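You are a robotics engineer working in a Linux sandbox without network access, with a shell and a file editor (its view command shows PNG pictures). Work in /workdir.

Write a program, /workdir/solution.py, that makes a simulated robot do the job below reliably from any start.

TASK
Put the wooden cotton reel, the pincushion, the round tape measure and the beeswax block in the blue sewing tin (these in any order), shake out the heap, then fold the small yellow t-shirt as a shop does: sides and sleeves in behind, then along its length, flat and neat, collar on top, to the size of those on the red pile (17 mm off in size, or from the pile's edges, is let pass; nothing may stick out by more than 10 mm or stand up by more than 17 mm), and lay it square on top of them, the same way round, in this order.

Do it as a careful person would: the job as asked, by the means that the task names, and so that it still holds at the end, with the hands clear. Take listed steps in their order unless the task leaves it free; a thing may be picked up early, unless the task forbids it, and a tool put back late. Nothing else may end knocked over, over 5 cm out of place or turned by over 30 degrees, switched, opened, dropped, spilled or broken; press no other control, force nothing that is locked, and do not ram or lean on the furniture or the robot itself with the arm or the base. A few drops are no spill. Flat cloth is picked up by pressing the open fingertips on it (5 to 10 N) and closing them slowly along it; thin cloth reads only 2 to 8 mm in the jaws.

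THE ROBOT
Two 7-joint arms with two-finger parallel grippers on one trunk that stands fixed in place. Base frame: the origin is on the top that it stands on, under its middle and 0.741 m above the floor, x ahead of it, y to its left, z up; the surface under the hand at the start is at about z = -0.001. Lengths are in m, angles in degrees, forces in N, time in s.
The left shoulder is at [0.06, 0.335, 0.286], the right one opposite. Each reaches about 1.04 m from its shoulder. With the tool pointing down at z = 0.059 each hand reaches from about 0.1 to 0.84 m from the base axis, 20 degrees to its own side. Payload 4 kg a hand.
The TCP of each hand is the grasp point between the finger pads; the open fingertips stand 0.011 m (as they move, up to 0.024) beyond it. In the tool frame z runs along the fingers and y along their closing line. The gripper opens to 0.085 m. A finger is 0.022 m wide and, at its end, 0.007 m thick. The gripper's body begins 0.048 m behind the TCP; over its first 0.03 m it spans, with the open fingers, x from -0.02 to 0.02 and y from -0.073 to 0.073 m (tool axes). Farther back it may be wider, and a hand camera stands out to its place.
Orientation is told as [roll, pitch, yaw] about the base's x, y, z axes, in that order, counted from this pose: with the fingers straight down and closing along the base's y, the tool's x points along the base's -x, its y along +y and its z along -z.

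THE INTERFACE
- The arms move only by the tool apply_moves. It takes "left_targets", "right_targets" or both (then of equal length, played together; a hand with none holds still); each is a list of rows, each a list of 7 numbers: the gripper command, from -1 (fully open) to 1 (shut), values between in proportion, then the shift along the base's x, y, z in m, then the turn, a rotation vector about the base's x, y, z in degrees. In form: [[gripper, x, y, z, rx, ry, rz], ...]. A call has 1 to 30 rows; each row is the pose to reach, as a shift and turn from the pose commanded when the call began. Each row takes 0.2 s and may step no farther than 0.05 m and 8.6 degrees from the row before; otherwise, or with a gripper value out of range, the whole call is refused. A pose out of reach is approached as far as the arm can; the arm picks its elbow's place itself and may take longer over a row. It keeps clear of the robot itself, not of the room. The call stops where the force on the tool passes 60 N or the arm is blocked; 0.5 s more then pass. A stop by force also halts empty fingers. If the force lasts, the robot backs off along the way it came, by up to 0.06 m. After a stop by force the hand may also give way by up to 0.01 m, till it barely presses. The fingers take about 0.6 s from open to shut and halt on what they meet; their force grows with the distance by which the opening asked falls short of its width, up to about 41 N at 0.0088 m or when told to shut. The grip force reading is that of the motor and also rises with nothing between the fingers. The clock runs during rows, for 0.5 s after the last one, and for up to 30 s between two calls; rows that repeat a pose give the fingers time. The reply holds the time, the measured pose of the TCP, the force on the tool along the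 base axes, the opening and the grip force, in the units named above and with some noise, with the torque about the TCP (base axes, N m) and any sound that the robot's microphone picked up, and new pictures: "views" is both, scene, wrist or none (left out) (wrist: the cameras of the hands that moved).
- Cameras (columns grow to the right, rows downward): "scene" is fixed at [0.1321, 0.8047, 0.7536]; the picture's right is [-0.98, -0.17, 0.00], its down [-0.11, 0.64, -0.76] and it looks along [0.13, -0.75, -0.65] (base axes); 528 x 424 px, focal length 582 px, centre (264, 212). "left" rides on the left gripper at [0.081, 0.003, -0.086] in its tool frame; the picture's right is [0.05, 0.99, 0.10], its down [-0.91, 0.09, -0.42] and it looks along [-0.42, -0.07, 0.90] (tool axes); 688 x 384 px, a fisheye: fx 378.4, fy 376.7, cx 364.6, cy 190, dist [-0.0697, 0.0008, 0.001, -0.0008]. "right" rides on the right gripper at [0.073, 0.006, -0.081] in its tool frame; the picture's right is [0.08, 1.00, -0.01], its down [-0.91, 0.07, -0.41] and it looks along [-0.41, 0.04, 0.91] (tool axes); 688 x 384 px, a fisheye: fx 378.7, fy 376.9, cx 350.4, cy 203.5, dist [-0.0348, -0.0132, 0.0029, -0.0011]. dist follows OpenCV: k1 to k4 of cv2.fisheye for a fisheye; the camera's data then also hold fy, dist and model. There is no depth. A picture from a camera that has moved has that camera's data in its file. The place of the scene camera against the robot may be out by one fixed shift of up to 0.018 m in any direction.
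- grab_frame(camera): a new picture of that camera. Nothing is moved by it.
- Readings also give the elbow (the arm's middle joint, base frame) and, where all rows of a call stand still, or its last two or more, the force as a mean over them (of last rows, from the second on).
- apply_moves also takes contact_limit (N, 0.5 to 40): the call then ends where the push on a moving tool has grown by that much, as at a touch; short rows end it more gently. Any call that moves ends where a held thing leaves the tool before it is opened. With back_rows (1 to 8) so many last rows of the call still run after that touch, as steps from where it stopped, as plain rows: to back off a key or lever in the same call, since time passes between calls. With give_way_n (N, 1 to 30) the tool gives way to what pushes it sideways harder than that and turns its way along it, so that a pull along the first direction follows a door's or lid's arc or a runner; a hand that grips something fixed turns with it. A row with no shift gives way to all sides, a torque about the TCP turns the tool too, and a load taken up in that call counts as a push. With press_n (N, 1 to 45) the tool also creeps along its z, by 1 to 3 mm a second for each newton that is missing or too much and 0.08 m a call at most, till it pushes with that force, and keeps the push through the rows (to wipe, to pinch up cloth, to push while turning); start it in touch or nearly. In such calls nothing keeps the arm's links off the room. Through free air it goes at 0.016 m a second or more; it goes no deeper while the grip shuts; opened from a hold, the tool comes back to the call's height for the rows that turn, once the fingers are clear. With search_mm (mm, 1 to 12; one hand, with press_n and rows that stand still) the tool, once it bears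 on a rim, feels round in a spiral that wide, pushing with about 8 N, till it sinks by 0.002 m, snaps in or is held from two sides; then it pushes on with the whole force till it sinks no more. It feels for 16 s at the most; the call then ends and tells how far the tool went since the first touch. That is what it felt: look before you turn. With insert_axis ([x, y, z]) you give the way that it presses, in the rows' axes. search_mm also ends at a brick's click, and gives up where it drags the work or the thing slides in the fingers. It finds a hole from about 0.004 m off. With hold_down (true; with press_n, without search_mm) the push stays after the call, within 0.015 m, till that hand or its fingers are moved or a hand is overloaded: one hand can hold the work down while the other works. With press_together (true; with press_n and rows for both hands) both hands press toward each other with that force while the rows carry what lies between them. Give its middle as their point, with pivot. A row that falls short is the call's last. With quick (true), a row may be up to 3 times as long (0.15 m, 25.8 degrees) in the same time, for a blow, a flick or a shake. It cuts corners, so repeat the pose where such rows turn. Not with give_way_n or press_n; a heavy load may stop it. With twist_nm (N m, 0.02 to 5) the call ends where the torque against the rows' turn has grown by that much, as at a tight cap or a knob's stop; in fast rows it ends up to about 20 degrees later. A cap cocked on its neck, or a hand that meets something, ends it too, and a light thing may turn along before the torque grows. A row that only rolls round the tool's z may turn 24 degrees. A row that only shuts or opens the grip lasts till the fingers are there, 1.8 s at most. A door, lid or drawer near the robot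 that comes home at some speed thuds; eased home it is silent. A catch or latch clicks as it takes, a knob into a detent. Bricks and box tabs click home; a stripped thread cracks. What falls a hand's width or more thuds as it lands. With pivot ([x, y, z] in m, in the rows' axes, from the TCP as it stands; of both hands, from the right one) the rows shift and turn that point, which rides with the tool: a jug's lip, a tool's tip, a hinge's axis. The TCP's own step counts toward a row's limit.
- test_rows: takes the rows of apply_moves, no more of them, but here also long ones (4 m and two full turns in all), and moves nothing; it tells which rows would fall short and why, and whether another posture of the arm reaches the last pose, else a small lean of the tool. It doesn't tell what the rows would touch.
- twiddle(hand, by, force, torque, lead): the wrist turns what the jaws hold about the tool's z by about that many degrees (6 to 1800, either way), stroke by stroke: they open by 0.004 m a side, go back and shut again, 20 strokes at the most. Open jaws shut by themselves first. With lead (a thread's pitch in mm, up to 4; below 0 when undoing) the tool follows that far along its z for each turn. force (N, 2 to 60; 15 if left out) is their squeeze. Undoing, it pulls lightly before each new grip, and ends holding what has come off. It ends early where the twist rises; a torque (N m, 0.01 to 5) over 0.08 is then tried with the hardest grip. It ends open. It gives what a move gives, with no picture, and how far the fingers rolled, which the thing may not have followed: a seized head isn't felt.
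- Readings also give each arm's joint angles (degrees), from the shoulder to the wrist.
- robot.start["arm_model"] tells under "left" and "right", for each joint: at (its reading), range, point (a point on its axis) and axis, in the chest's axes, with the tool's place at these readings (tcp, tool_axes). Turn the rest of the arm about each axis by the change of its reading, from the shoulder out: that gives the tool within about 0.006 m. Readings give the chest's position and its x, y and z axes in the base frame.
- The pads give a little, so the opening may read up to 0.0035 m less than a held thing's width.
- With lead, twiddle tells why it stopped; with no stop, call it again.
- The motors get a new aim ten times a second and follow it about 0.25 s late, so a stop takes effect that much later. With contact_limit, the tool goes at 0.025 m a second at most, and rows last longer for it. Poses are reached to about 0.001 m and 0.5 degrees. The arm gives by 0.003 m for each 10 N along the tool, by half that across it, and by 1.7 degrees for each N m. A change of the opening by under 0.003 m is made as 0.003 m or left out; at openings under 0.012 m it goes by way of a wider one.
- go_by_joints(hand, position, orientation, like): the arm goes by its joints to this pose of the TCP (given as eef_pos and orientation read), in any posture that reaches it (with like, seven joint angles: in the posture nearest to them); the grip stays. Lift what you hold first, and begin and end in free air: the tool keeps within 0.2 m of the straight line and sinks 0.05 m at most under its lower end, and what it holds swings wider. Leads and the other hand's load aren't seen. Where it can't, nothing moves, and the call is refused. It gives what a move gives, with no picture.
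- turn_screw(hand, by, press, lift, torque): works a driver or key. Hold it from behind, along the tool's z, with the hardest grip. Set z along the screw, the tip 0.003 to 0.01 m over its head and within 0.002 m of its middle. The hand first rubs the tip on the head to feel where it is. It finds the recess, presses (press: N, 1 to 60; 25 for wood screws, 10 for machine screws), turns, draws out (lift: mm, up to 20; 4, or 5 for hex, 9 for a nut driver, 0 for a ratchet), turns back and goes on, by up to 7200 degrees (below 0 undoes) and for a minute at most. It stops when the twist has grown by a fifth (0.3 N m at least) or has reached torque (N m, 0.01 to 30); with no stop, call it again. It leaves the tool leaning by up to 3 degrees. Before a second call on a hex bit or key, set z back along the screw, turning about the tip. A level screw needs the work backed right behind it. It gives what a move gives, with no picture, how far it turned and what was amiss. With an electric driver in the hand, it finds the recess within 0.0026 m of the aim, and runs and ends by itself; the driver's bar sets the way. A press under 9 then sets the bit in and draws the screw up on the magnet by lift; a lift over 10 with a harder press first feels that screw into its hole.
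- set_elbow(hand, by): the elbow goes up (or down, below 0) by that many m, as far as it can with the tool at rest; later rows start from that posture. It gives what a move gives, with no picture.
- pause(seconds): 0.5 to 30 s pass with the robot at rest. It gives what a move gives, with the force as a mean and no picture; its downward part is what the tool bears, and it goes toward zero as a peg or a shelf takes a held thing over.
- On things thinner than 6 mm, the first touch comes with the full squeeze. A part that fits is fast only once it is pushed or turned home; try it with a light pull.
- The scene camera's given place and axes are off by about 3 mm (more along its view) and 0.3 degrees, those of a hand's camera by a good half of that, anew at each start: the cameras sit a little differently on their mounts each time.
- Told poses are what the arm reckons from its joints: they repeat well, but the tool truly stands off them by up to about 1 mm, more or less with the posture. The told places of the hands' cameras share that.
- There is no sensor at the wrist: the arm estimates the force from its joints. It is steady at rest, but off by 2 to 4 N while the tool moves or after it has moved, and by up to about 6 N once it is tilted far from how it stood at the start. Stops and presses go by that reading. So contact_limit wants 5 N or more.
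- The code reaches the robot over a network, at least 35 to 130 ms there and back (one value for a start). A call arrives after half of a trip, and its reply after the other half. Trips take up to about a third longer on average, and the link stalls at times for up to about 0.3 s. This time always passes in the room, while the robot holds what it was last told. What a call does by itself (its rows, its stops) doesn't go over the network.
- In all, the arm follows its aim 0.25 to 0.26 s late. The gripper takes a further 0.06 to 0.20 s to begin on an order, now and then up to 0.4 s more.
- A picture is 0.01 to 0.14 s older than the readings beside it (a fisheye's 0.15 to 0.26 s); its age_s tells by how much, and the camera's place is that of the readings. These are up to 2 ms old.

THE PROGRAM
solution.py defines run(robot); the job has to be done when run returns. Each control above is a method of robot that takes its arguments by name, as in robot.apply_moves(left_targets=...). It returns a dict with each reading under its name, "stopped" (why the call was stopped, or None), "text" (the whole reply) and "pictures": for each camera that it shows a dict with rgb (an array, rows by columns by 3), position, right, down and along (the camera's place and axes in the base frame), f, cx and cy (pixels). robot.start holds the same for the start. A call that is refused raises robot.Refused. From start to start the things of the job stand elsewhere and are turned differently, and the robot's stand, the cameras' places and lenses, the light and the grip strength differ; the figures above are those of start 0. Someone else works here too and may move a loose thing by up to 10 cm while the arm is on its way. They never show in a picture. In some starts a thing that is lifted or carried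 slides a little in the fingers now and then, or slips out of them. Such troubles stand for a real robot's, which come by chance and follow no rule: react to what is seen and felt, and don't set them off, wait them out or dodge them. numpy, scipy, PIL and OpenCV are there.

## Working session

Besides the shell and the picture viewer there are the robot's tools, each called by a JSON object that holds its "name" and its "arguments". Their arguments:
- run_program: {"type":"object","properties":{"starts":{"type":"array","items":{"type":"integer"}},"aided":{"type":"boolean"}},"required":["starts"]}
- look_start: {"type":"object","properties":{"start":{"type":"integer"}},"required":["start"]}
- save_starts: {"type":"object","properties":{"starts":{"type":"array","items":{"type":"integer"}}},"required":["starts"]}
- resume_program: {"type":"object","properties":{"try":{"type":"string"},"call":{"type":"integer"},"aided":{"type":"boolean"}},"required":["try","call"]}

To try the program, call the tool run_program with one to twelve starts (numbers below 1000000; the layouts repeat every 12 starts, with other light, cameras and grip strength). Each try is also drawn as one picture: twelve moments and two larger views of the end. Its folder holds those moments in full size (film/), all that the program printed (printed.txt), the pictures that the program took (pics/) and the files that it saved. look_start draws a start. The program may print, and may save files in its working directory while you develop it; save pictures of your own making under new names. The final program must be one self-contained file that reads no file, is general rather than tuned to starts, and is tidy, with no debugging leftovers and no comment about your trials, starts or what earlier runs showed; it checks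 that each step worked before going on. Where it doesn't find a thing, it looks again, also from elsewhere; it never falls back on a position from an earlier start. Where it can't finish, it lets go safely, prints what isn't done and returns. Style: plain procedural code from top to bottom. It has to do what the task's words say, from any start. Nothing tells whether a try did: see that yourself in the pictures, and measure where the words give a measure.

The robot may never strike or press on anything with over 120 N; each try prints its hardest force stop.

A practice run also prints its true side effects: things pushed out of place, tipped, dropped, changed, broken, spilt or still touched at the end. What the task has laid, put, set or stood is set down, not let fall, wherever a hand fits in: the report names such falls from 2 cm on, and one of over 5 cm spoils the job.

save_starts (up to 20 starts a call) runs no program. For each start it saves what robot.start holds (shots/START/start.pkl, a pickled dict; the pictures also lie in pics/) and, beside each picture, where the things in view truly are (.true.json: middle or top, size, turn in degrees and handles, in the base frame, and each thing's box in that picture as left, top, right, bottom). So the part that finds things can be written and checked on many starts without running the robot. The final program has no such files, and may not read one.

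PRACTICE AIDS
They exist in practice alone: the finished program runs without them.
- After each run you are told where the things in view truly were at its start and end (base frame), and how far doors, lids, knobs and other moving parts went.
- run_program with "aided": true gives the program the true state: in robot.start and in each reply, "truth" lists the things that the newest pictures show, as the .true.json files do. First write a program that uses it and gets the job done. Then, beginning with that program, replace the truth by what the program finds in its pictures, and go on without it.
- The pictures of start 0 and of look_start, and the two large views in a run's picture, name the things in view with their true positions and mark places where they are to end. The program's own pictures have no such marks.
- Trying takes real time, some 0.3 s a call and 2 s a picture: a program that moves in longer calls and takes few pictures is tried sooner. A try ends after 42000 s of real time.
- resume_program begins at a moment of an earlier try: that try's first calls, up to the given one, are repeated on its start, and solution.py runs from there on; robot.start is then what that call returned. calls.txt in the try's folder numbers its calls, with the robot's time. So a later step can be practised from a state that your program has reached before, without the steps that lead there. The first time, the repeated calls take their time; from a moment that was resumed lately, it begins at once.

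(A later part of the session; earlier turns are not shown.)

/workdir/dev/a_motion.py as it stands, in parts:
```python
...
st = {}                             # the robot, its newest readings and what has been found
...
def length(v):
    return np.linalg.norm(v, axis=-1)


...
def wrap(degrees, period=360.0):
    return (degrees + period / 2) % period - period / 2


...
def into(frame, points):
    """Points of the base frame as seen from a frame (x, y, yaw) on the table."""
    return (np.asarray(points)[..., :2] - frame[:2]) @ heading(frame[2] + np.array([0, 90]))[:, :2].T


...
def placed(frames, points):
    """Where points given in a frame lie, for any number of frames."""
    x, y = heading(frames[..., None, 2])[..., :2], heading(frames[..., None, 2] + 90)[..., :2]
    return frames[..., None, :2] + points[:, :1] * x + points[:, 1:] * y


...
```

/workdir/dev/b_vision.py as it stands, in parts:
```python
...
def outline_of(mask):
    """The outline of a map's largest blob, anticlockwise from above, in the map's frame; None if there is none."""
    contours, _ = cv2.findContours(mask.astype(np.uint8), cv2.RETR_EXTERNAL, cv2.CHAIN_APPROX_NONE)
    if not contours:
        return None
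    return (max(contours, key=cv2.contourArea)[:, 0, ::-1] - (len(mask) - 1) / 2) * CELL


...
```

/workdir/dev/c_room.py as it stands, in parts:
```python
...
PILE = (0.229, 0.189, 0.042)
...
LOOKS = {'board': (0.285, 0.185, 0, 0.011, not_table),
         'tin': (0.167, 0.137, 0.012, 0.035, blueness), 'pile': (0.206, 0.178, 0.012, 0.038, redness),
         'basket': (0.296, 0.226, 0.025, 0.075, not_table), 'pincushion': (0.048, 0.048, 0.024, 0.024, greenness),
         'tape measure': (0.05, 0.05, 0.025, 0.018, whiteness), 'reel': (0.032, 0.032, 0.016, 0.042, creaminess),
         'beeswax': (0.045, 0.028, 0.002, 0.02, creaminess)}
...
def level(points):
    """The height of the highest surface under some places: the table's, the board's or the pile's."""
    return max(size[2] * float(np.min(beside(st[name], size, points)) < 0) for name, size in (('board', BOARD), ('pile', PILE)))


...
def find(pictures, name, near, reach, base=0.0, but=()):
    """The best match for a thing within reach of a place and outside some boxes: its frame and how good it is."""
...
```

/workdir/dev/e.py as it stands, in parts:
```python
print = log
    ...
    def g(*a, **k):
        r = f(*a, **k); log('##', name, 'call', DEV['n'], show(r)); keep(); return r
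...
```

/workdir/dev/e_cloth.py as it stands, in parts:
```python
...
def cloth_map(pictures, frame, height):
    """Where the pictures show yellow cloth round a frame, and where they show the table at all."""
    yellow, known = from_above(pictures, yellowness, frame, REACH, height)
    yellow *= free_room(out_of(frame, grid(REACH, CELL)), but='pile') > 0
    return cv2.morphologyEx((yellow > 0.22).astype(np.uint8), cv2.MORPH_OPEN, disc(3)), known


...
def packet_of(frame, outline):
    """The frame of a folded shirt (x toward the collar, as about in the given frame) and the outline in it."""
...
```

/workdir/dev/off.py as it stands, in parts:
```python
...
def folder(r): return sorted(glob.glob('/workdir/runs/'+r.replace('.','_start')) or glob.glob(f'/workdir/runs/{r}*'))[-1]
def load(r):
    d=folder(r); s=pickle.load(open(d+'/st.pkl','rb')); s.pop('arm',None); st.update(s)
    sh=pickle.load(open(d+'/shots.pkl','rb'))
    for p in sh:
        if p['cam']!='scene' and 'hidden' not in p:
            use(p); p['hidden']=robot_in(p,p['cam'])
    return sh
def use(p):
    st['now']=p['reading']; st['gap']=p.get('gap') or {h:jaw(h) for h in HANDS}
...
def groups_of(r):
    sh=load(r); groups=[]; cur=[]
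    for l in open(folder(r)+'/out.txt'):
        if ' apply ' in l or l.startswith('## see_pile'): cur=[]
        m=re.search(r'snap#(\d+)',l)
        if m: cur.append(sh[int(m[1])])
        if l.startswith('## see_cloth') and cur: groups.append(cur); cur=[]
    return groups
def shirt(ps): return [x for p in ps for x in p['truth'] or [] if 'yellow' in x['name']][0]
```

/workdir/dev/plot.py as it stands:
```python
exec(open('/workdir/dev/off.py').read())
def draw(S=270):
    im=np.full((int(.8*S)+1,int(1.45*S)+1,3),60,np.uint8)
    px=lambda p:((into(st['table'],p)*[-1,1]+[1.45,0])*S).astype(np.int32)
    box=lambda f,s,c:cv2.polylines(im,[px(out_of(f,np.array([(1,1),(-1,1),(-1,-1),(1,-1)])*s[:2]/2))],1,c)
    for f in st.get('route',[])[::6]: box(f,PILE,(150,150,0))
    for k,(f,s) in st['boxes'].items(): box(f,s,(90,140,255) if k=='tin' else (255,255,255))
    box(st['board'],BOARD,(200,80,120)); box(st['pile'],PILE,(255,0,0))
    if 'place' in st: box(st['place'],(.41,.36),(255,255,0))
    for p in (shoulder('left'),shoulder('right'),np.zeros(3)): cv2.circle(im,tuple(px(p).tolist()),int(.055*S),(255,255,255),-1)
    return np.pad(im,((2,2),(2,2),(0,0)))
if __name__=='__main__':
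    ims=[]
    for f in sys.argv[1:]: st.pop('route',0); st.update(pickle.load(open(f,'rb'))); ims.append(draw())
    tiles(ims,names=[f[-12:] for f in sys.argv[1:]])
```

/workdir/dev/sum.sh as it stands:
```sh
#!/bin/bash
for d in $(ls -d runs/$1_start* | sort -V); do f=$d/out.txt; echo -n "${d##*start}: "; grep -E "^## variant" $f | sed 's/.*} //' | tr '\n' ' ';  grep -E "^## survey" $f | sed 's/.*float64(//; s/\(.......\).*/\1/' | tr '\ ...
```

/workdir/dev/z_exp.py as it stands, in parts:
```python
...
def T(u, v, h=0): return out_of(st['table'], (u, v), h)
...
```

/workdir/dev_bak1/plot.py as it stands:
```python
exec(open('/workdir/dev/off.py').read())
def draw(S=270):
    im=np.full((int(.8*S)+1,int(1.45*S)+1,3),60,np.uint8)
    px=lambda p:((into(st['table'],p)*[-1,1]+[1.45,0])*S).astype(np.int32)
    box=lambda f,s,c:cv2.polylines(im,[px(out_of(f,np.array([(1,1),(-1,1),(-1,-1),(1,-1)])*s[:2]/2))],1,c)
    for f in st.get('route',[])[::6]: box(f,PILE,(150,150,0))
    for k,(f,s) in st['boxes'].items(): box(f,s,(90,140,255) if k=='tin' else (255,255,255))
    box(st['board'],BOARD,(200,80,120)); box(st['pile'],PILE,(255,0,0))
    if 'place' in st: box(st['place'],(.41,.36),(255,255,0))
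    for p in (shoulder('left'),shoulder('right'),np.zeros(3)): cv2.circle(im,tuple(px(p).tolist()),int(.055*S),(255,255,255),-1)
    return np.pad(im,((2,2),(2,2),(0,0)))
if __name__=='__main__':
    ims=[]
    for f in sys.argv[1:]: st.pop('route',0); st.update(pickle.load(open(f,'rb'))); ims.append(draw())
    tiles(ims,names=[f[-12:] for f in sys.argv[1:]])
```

```bash
cd /workdir && dev/sum.sh 030; python3 dev/sc.py 0.3 0.9 c6 :2,3,4,5,6,-1 030.3 030.5 030.10 030.2
```

```text
0: (0, -0.001) -0.0004 ov 0.75;AGAIN: the shirt is still tangled;ov 0.75;ov 0.74;ov 0.63; shake_out_and_fold;<run_path>.Failed: the shirt could not be folded;real total 771;
1: (1, -0.009) -0.0088 AGAIN: the cloth left a hand;ov 0.65;ov 0.67;ov 0.46; shake_out_and_fold;<run_path>.Failed: the shirt could not be folded;real total 834;
2: (2, -0.007) -0.0085 ov 0.93;ov 0.95;ov 0.87;ov 0.86;ov 0.89;ov 0.91;ov 0.93;ov 0.94;ov 0.93;real total 1898;
3: (3, -0.007) -0.0067 ov 0.91;ov 0.93;ov 0.9;ov 0.9;ov 0.87;ov 0.88;ov 0.87;ov 0.86; move_tin;<run_path>.Failed: the tin does not get to its place;real total 1742;
4: (4, -0.006) -0.0051 cost 1009 spread;AGAIN: the arms do not reach;ov 0.22;ov 0.23;ov 0.22; shake_out_and_fold;<run_path>.Failed: the shirt could not be folded;real total 604;
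5: (5, -0.001) -0.0006 ov 0.9;ov 0.93;ov 0.86;ov 0.89;real total 1540;
6: (6, -0.009) -0.0087 ov 0.89;ov 0.96;ov 0.84;ov 0.81;ov 0.82;ov 0.84;ov 0.83;ov 0.82;ov 0.78; lay_on_pile; see_packet; expect;<run_path>.Failed: the folded shirt is out of shape;real total 1687;
7: (7, -0.006)  survey; feel_table; begin; begin; make_way;<run_path>.Failed: the left arm finds no place to wait;real total 42;
8: (8, 0.0) 0.00069 ov 0.89;ov 0.95;ov 0.84;ov 0.87;ov 0.92;ov 0.92;ov 0.91;real total 1715;
9: (9, -0.009) -0.0086 ov 0.91;ov 0.87;AGAIN: the shirt does not lie open;ov 0.56;ov 0.58;ov 0.81; shake_out_and_fold;<run_path>.Failed: the shirt could not be folded;real total 986;
10: (10, -0.004) -0.0041 ov 0.92;ov 0.96;ov 0.88;ov 0.89;cost 1017 job; move_tin; begin; begin;<run_path>.Failed: the arms do not reach;real total 1429;
11: (11, -0.006)  survey; feel_table; begin; begin;<run_path>.Failed: the arms find no way;real total 58;
```

View /workdir/pics/a.png

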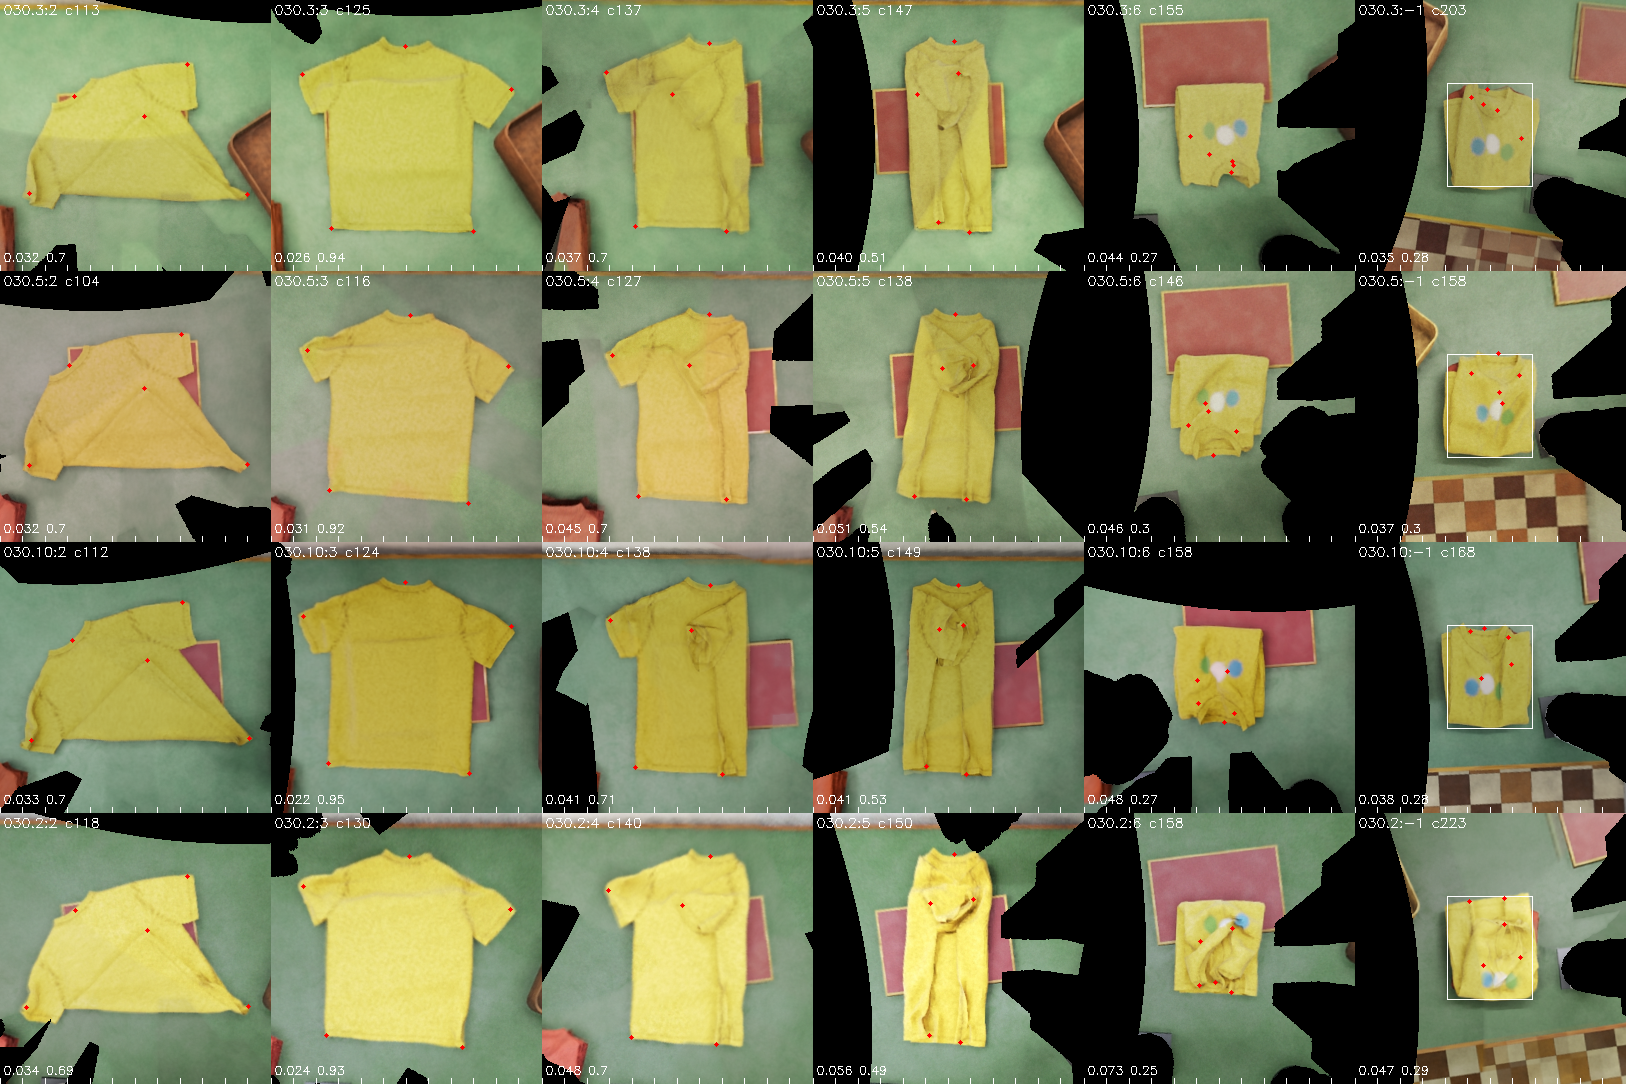

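```bash
cd /workdir && cat > /tmp/b.py <<'E'
exec(open('/workdir/dev/off.py').read())
for r in ('030.3','030.10','030.5','030.8'):
    sh=load(r); print(r, st['tin'], st['table_z'])
    for p in sh:
        t=[t for t in p['truth'] or [] if t['name']=='blue sewing tin']
        if t and p['call']>165:
            t=t[0]; f,s=find([p],'tin',np.array(t['centre']),0.11,level(np.array(t['centre'])))
            print('  ',p['call'],p['cam'],'g' if p.get('group') else '-',np.round(t['centre'],3),t['yaw'],'err',(f[:2]-t['centre'][:2])*1000,round(wrap(f[2]-t['yaw']-90,180),1),round(s,2),'eye',p['position']-t['centre'])
E
python3 /tmp/b.py; grep -A12 "^cost 1017" runs/030_start10/out.txt | cut -c1-200
```

```text
030.3 [ 0.618  0.648 -3.164] -0.006799963445918905
   205 left - [0.614 0.655 0.01 ] 87.0 err [-2.465  2.768] -0.2 1.24 eye [-0.072  0.073  0.245]
   207 left g [0.614 0.655 0.01 ] 87.0 err [-0.901  3.384] -0.2 1.28 eye [-0.066  0.065  0.403]
   209 left g [0.614 0.655 0.01 ] 87.0 err [ 0.523 -0.598] 0.5 0.74 eye [-0.001 -0.118  0.343]
   211 left - [0.614 0.655 0.01 ] 87.0 err [ 1.348 -3.87 ] 0.5 1.24 eye [-0.095 -0.067  0.245]
   213 left g [0.614 0.655 0.01 ] 87.0 err [ 4.778 -6.277] -0.2 1.21 eye [-0.001 -0.217  0.402]
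   215 left - [0.614 0.655 0.01 ] 87.0 err [-2.465  2.768] -0.2 1.24 eye [-0.073  0.072  0.245]
   217 left g [0.614 0.655 0.01 ] 87.0 err [-0.353  3.682] -0.2 1.28 eye [-0.066  0.064  0.402]
   219 left g [0.614 0.655 0.01 ] 87.0 err [ 1.488 -0.238] 0.5 0.74 eye [ 0.    -0.119  0.342]
   221 left - [0.614 0.655 0.01 ] 87.0 err [ 3.438 -3.952] 0.3 1.23 eye [-0.093 -0.069  0.245]
   223 left g [0.614 0.655 0.01 ] 87.0 err [ 4.292 -6.725] 0.5 1.21 eye [ 0.    -0.217  0.403]
030.10 [ 0.583  0.735 -6.836] -0.004199963445918907
030.5 [  0.45    0.044 173.587] -0.0006999999999999992
   172 left g [0.451 0.041 0.027] 84.0 err [-2.576  1.259] 0.3 1.21 eye [-0.069  0.07   0.392]
   174 right g [0.451 0.041 0.027] 84.0 err [-0.792  2.756] -0.4 1.25 eye [-0.212  0.062  0.392]
   176 left g [0.451 0.041 0.027] 84.0 err [10.477 21.838] -88.4 0.59 eye [-0.282  0.684  0.472]
   178 left g [0.451 0.041 0.027] 84.0 err [ 8.62  24.851] -88.5 0.63 eye [-0.38   0.702  0.472]
030.8 [  0.421  -0.092 165.   ] 0.0006999999999999992
   196 left - [0.721 0.389 0.018] 76.0 err [ 0.667 -0.893] 0.4 1.19 eye [-0.072  0.098  0.246]
   207 left g [ 0.42  -0.09   0.029] 76.0 err [-2.052  2.681] -0.3 1.26 eye [-0.067  0.071  0.392]
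   209 left g [ 0.42  -0.09   0.029] 76.0 err [1.857 0.568] -1.0 1.19 eye [ 0.104 -0.009  0.391]
cost 1017 job
why l1/14 s 1010 room 0.044 other 0.524 joint -4 miss 0.000 [-33  78  -1   6   1  95 -50] [0.669 0.725 0.067]
goal {'left': (array([-31.746,  60.934,   0.   ,  30.564,   2.945,  81.065, -51.68 ]), array([0.669, 0.725, 0.152]))} [array([-56.2, -11.9,   1.7, 101.4,   2. ,  90.2, -25.1]), array([ 67.7,   6.7,  -
[169] go_by 1s t 441.9 +2.2 | l [0.201 0.521 0.386] lean 5 gap 0.0252 F [0.4, 0.7, -0.8] q [-48, -11, 0, 98, 4, 93, -4]
[170] snap#32 left  top 0.076 open 0.28 own [[0.288, 0.535, 0.046], [0.261, 0.453, 0.046], [0.2, 0.456, 0.05], [0.181, 0.527, 0.046]] neck [0.29, 0.504, 0.04]
[171] apply 1s t 443.6 +1.7 | l [0.28  0.46  0.379] lean 5 gap 0.0252 F [0.2, -0.1, 0.3] q [-41, -7, -14, 96, 3, 92, -24]
[172] snap#33 left  top 0.076 open 0.28 own [[0.288, 0.535, 0.046], [0.261, 0.453, 0.046], [0.2, 0.456, 0.05], [0.181, 0.527, 0.046]] neck [0.29, 0.504, 0.04]
Traceback (most recent call last):
  File "solution.py", line 1537, in run
    try: main()
         ~~~~^^
  File "solution.py", line 1598, in main
    try: job()
```

```bash
cd /workdir && cat > /tmp/b.py <<'E'
exec(open('/workdir/dev/off.py').read())
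E={}
for r in ('030.3','030.10','030.5','030.8','030.1','030.4','030.9','030.6'):
    sh=load(r)
    for p in sh:
        t=[t for t in p['truth'] or [] if t['name']=='blue sewing tin']
        if t and length((p['position']-t[0]['centre'])[:2])<0.25:
            t=t[0]
            for h in (0.035,0.028,0.022):
                LOOKS['tin']=(0.167,0.137,0.012,h,blueness)
                f,s=find([p],'tin',np.array(t['centre']),0.03,level(np.array(t['centre'])))
                E.setdefault(h,[]).append((length(f[:2]-t['centre'][:2])*1000,abs(wrap(f[2]-t['yaw']-90,180)),s))
for h,e in E.items():
    e=np.array(e); e=e[np.array(E[0.035])[:,2]>0.9]; print(h,len(e),np.percentile(e,[10,50,90,100],axis=0).T.ravel())
E
python3 /tmp/b.py
```

```text
0.035 86 [1.2   3.085 4.989 7.978 0.13  0.31  0.901 1.706 1.068 1.227 1.317 1.437]
0.028 86 [ 1.029  2.933  5.392 13.244  0.13   0.294  0.859  1.673  0.99   1.164  1.277  1.402]
0.022 86 [ 1.456  4.902 10.269 29.831  0.082  0.396  1.082 89.87   0.873  1.067  1.229  1.37 ]
```

```bash
cd /workdir && python3 dev/res.py 030.3 030.5 030.10 030.8 030.2 030.6; python3 - <<'E'
import pickle
sh=pickle.load(open('/workdir/runs/030_start10/shots.pkl','rb'))
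for t in sh[-1]['truth']: print(t)
E
```

```text
030.3 extent [-0.122 -0.105] [0.114 0.109] H med/90/max [0.022 0.04  0.066] [np.float64(0.035)]
030.5 extent [-0.115 -0.1  ] [0.121 0.107] H med/90/max [0.018 0.03  0.066] [np.float64(0.037)]
030.10 extent [-0.111 -0.091] [0.12 0.11] H med/90/max [0.026 0.034 0.04 ] [np.float64(0.038)]
030.8 extent [-0.12 -0.1 ] [0.121 0.098] H med/90/max [0.03  0.042 0.052] [np.float64(0.045)]
030.2 extent [-0.119 -0.107] [0.125 0.09 ] H med/90/max [0.026 0.044 0.066] [np.float64(0.047)]
030.6 extent [-0.1   -0.101] [0.105 0.124] H med/90/max [0.028 0.038 0.048] [np.float64(0.051)]
{'name': 'wooden cotton reel', 'centre': [0.628, 0.762, 0.021], 'size': [0.032, 0.032, 0.042], 'yaw': 9.0, 'tilt': 0, 'foot_top_z': [0.0, 0.042]}
{'name': 'blue sewing tin inside', 'top': [0.585, 0.733, 0.0], 'size': [0.13, 0.16], 'yaw': 83.0}
{'name': 'pincushion', 'centre': [0.561, 0.766, 0.02], 'size': [0.048, 0.048, 0.04], 'yaw': -22.0, 'tilt': 0, 'foot_top_z': [0.0, 0.04]}
{'name': 'round tape measure', 'centre': [0.553, 0.705, 0.009], 'size': [0.05, 0.05, 0.018], 'yaw': -66.0, 'tilt': 0, 'foot_top_z': [0.0, 0.018]}
{'name': 'beeswax block', 'centre': [0.62, 0.701, 0.01], 'size': [0.045, 0.028, 0.02], 'yaw': -97.0, 'tilt': 0, 'foot_top_z': [0.0, 0.02]}
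{'name': 'small yellow t-shirt', 'centre': [0.182, 0.51, 0.05], 'corners': [[0.265, 0.408, 0.041], [0.297, 0.597, 0.032], [0.1, 0.614, 0.05], [0.072, 0.441, 0.054]], 'top_z': 0.076, 'own_corners': [[0.288, 0.535, 0.046], [0.261, 0.453, 0.046], [0.2, 0.456, 0.05], [0.181, 0.527, 0.046]], 'lies_open': 0.28, 'neck': [0.29, 0.504, 0.04]}
{'name': 'folded red t-shirt', 'centre': [0.191, 0.504, 0.027], 'size': [0.189, 0.229, 0.021], 'yaw': -100.0, 'tilt': 0, 'foot_top_z': [0.017, 0.037]}
{'name': 'folded red t-shirt', 'centre': [0.192, 0.496, 0.006], 'size': [0.189, 0.229, 0.021], 'yaw': -101.0, 'tilt': 0, 'foot_top_z': [-0.007, 0.018]}
{'name': 'mending board', 'centre': [0.413, 0.087, 0.001], 'size': [0.29, 0.19, 0.011], 'yaw': -92.0, 'tilt': 0, 'foot_top_z': [-0.004, 0.007]}
```

View /workdir/pics/a.png

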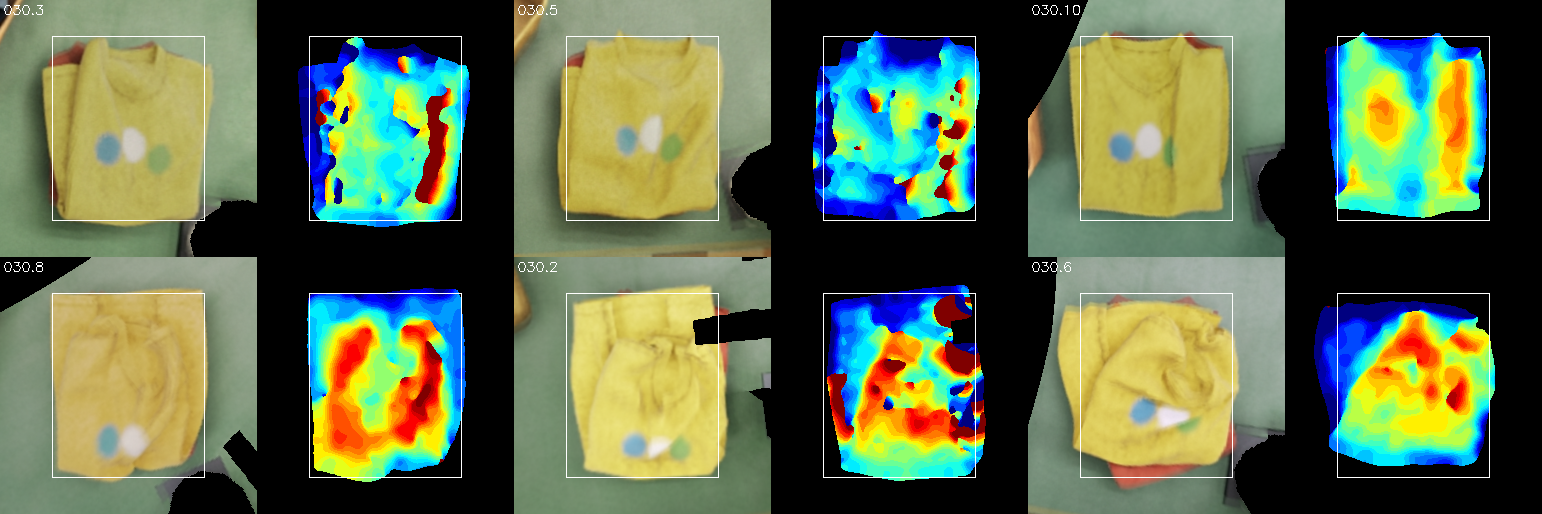

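```bash
cd /workdir && python3 dev/res.py 024.68 025.68 026.68 027.68 028.68 2>&1 | tail -12
```

```text
025.68 extent [-0.115 -0.116] [0.121 0.101] H med/90/max [0.03  0.038 0.044] [0.046]
026.68 extent [-0.111 -0.116] [0.131 0.075] H med/90/max [0.032 0.046 0.066] []
027.68 extent [-0.12  -0.098] [0.109 0.095] H med/90/max [0.016 0.026 0.052] [0.038]
027.68 extent [-0.114 -0.095] [0.109 0.1  ] H med/90/max [0.016 0.026 0.036] [0.036]
028.68 extent [-0.114 -0.125] [0.116 0.089] H med/90/max [0.012 0.022 0.03 ] []
028.68 extent [-0.115 -0.119] [0.113 0.092] H med/90/max [0.018 0.024 0.03 ] []
```

View /workdir/pics/a.png

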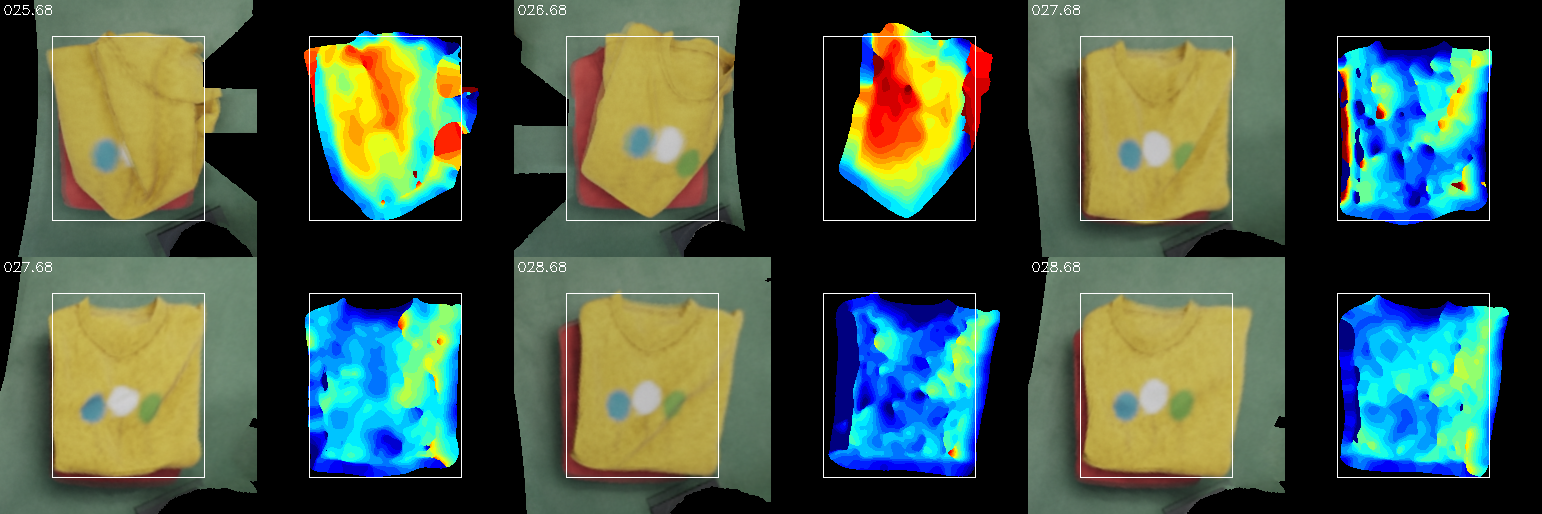

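```bash
cd /workdir && cat > dev/pk.py <<'E'
"""pk.py RUN.START...: packet against the true top slab after each move"""
exec(open('/workdir/dev/off.py').read())
for r in sys.argv[1:]:
    gs=groups_of(r); s=''
    for ps in gs:
        if ps[0].get('level',0)<0.04: continue
        red=sorted([t for p in ps for t in p['truth'] or [] if 'red t' in t['name']],key=lambda t:t['centre'][2])
        f=st['pile'].copy()
        if red: t=red[-1]; f=np.r_[t['centre'][:2],f[2]+wrap(t['yaw']+90-f[2],180)]
        use(ps[-1]); st['cloth'],_=cloth_map(ps,f,ps[0]['level']); o=outline_of(st['cloth']); p,oo=packet_of(f,o)
        s+=f"\n  c{ps[-1]['call']} off {(into(f,p)*1000).round().astype(int)} {p[2]-f[2]:.1f} size {(np.ptp(oo,axis=0)*1000).round().astype(int)} edges {((np.r_[o.max(0),-o.min(0)]-np.tile(PILE[:2],2)/2)*1000).round().astype(int)}"
        if red: s+=f" slab {(into(st['pile'],f)*1000).round().astype(int)} {f[2]-st['pile'][2]:.0f} low {(into(f,red[0]['centre'])*1000).round().astype(int)} {wrap(red[0]['yaw']-t['yaw'],180):.0f}"
        with contextlib.suppress(IndexError): s+=f" top {(shirt(ps)['top_z']-st['table_z']-0.042)*1000:.0f}"
    print(r,s)
E
python3 dev/pk.py 030.2 030.3 030.5 030.6 030.8 030.10
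```

```text
030.2 
  c174 off [18 29] 12.2 size [222 185] edges [ 18  42 -12 -22] slab [ 5 -1] -0 low [  2 -12] -2 top 50
  c183 off [16 27] 9.8 size [225 190] edges [ 18  42 -12 -19] slab [ 5 -1] -0 low [  2 -12] -2 top 53
  c192 off [ 7 27] 11.0 size [239 187] edges [ 13  40   2 -19] slab [ 5 -1] -0 low [  2 -12] -2 top 50
  c201 off [ 6 24] 8.5 size [235 192] edges [ 13  38  -1 -16] slab [ 5 -1] -0 low [  2 -12] -2 top 50
  c214 off [ 0 -2] -0.5 size [233 199] edges [2 4 2 6] slab [  6 -18] -3 low [ 1 -9] -1 top 47
  c223 off [-6 13] 7.1 size [234 200] edges [ 4 30  9 -3] slab [  6 -18] -3 low [ 1 -9] -1 top 47
030.3 
  c167 off [ 4 13] 5.7 size [237 197] edges [  7  20   4 -10] slab [8 0] 0 low [4 1] -1 top 35
  c176 off [4 9] 2.4 size [233 213] edges [ 5 20 -1  4] slab [8 0] 0 low [4 1] -1 top 33
  c185 off [1 7] -0.9 size [236 208] edges [ 4 13  4  6] slab [7 0] 0 low [5 0] -2 top 31
  c194 off [-2 -1] 1.7 size [232 213] edges [-3 11  5 11] slab [7 0] 0 low [5 0] -2 top 31
  c203 off [-8 -1] -0.9 size [236 213] edges [-7 10 13 13] slab [7 0] 0 low [5 0] -2 top 35
030.5 
  c158 off [-3  2] 0.0 size [236 206] edges [-3 10  9  8] slab [9 2] -1 low [ 2 -8] -1 top 37
030.6 
  c180 off [34 23] 0.3 size [214 182] edges [ 22  20 -37 -26] slab [-11   1] 19 low [23 -8] -21 top 53
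  c187 off [25 27] -7.4 size [215 183] edges [ 20  27 -27 -22] slab [-11   1] 19 low [23 -8] -21 top 50
  c194 off [23 24] -11.2 size [215 191] edges [ 20  30 -25  -8] slab [-11   1] 19 low [23 -8] -21 top 50
  c201 off [19 20] -15.0 size [215 202] edges [ 22  30 -21   4] slab [-11   1] 19 low [23 -8] -21 top 50
  c210 off [20 10] -11.1 size [210 208] edges [ 24  24 -21   8] slab [-11   1] 19 low [23 -8] -21 top 54
  c217 off [16  1] -14.5 size [209 225] edges [ 20  24 -10  20] slab [-11   1] 19 low [23 -8] -21 top 51
030.8 
  c166 off [22 -5] 4.3 size [223 190] edges [ 11  -3 -23   6] slab [6 1] 0 low [ 2 -9] -2 top 43
  c175 off [ 1 -3] 5.1 size [241 194] edges [-1  2  9  6] slab [6 1] 0 low [0 0] 0 top 44
  c184 off [ 1 -3] 3.8 size [237 195] edges [-3  2  7  6] slab [6 1] 0 low [0 0] 0 top 44
  c193 off [-1 -4] 1.6 size [232 197] edges [-7 -1  7  8] slab [6 1] 0 low [ 2 -9] -2 top 45
030.10 
  c168 off [-5 10] 1.4 size [230 200] edges [-9 18  7 -7] slab [10 -3] -1 low [ 2 -8] -1 top 38
```

```bash
cd /workdir && cat > /tmp/b.py <<'E'
exec(open('/workdir/dev/off.py').read())
for r in ['030.%d'%i for i in (0,1,2,3,4,5,6,8,9,10)]+['027.68','028.68','025.68']:
    sh=load(r); L=[l for l in open(folder(r)+'/out.txt') if l.startswith('## see_pile')]
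    est=[np.array(l[l.index('[')+1:l.index(']')].split(),float) for l in L]
    T=[(p['call'],t) for p in sh for t in p['truth'] or [] if 'red t' in t['name'] and t['centre'][2]-st['table_z']>0.022]
    f=st['pile']; F=lambda t:np.r_[t['centre'][:2],f[2]+wrap(t['yaw']+90-f[2],180)]
    if not T: continue
    a,b=F(T[0][1]),F(T[-1][1])
    print(r,'est',[(np.round(into(a,e)*1000).tolist(),round(float(e[2]-a[2]),1)) for e in est],'moved',np.round(into(a,b)*1000),round(b[2]-a[2]),T[0][0],T[-1][0],T[0][1]['size'])
E
python3 /tmp/b.py
```

```text
030.0 est [([1.0, 2.0], 0.2)] moved [0. 0.] 0 3 110 [0.189, 0.229, 0.021]
030.1 est [([-0.0, 1.0], 0.9)] moved [0. 0.] 0 33 133 [0.189, 0.229, 0.021]
030.2 est [([2.0, -3.0], -0.4), ([2.0, 1.0], 0.1)] moved [  1. -17.] -3 17 246 [0.189, 0.229, 0.021]
030.3 est [([-1.0, 3.0], 1.0), ([-2.0, 0.0], 0.8)] moved [-2.  0.] 1 2 227 [0.189, 0.229, 0.021]
030.4 est [([2.0, -2.0], 0.3)] moved [0. 0.] 0 2 108 [0.189, 0.229, 0.021]
030.5 est [([3.0, 3.0], 1.5), ([-2.0, -1.0], 1.1)] moved [0. 0.] 0 2 178 [0.189, 0.229, 0.021]
030.6 est [([-3.0, 1.0], -0.0), ([-2.0, 0.0], 0.4)] moved [-20.   2.] 19 2 220 [0.189, 0.229, 0.021]
030.8 est [([-4.0, -3.0], -0.8), ([2.0, -1.0], -0.1)] moved [0. 0.] 0 18 213 [0.189, 0.229, 0.021]
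030.9 est [([-5.0, 0.0], 0.7)] moved [0. 0.] 0 8 136 [0.189, 0.229, 0.021]
030.10 est [([1.0, -2.0], 0.4), ([-3.0, 2.0], 0.9)] moved [0. 0.] 0 2 172 [0.189, 0.229, 0.021]
027.68 est [] moved [-8.  1.] -1 1 38 [0.189, 0.229, 0.021]
025.68 est [] moved [0. 0.] 0 1 21 [0.189, 0.229, 0.021]
```

```bash
cd /workdir && python3 dev/plot.py runs/030_start{2,3,5,6,8,10}/st.pkl; cat > /tmp/b.py <<'E'
exec(open('/workdir/dev/off.py').read())
for r in ['030.%d'%i for i in (2,3,5,6,8,10)]:
    sh=load(r); R=st['route']; g=np.array([-0.093,0]); G=placed(R,g[None])[:,0]
    out=[]
    for L in (0.13,0.152,0.175,0.2):
        a=np.radians(R[0,2]+180)
        for p,q in zip(G[:-1],G[1:]):
            for k in range(10):
                d=(q-p)/10; a+=(-d[0]*np.sin(a)+d[1]*np.cos(a))/L
        out.append(wrap(np.degrees(a)-180-R[-1,2]))
    print(r,(R[::5,2]-R[-1,2]).round(),length(np.diff(G,axis=0)).sum().round(2),np.round(out,1))
E
python3 /tmp/b.py
```

```text
030.2 [-174. -174. -146. -104.  -62.  -25.  -25.  -17.] 0.93 [ 5.4  1.5 -2.9 -8.3]
030.3 [-189. -189. -185. -137.  -89.  -41.  -40.  -40.] 1.05 [  5.9  -0.3  -6.5 -13.5]
030.5 [-179. -179. -168. -117.  -66.  -15.  -13.  -13.] 1.08 [ 2.3 -0.3 -3.4 -7.5]
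030.6 [-190. -190. -171. -125.  -79.  -51.  -51.  -51.] 1.07 [ 10.3   2.9  -4.3 -11.9]
030.8 [-177. -177. -148. -106.  -64.  -22.   -7.   -7.] 0.95 [ 3.4  1.2 -2.  -6.6]
030.10 [-178. -178. -160. -115.  -69.  -24.  -18.  -18.] 0.98 [ 3.3 -0.1 -4.2 -9.4]
```

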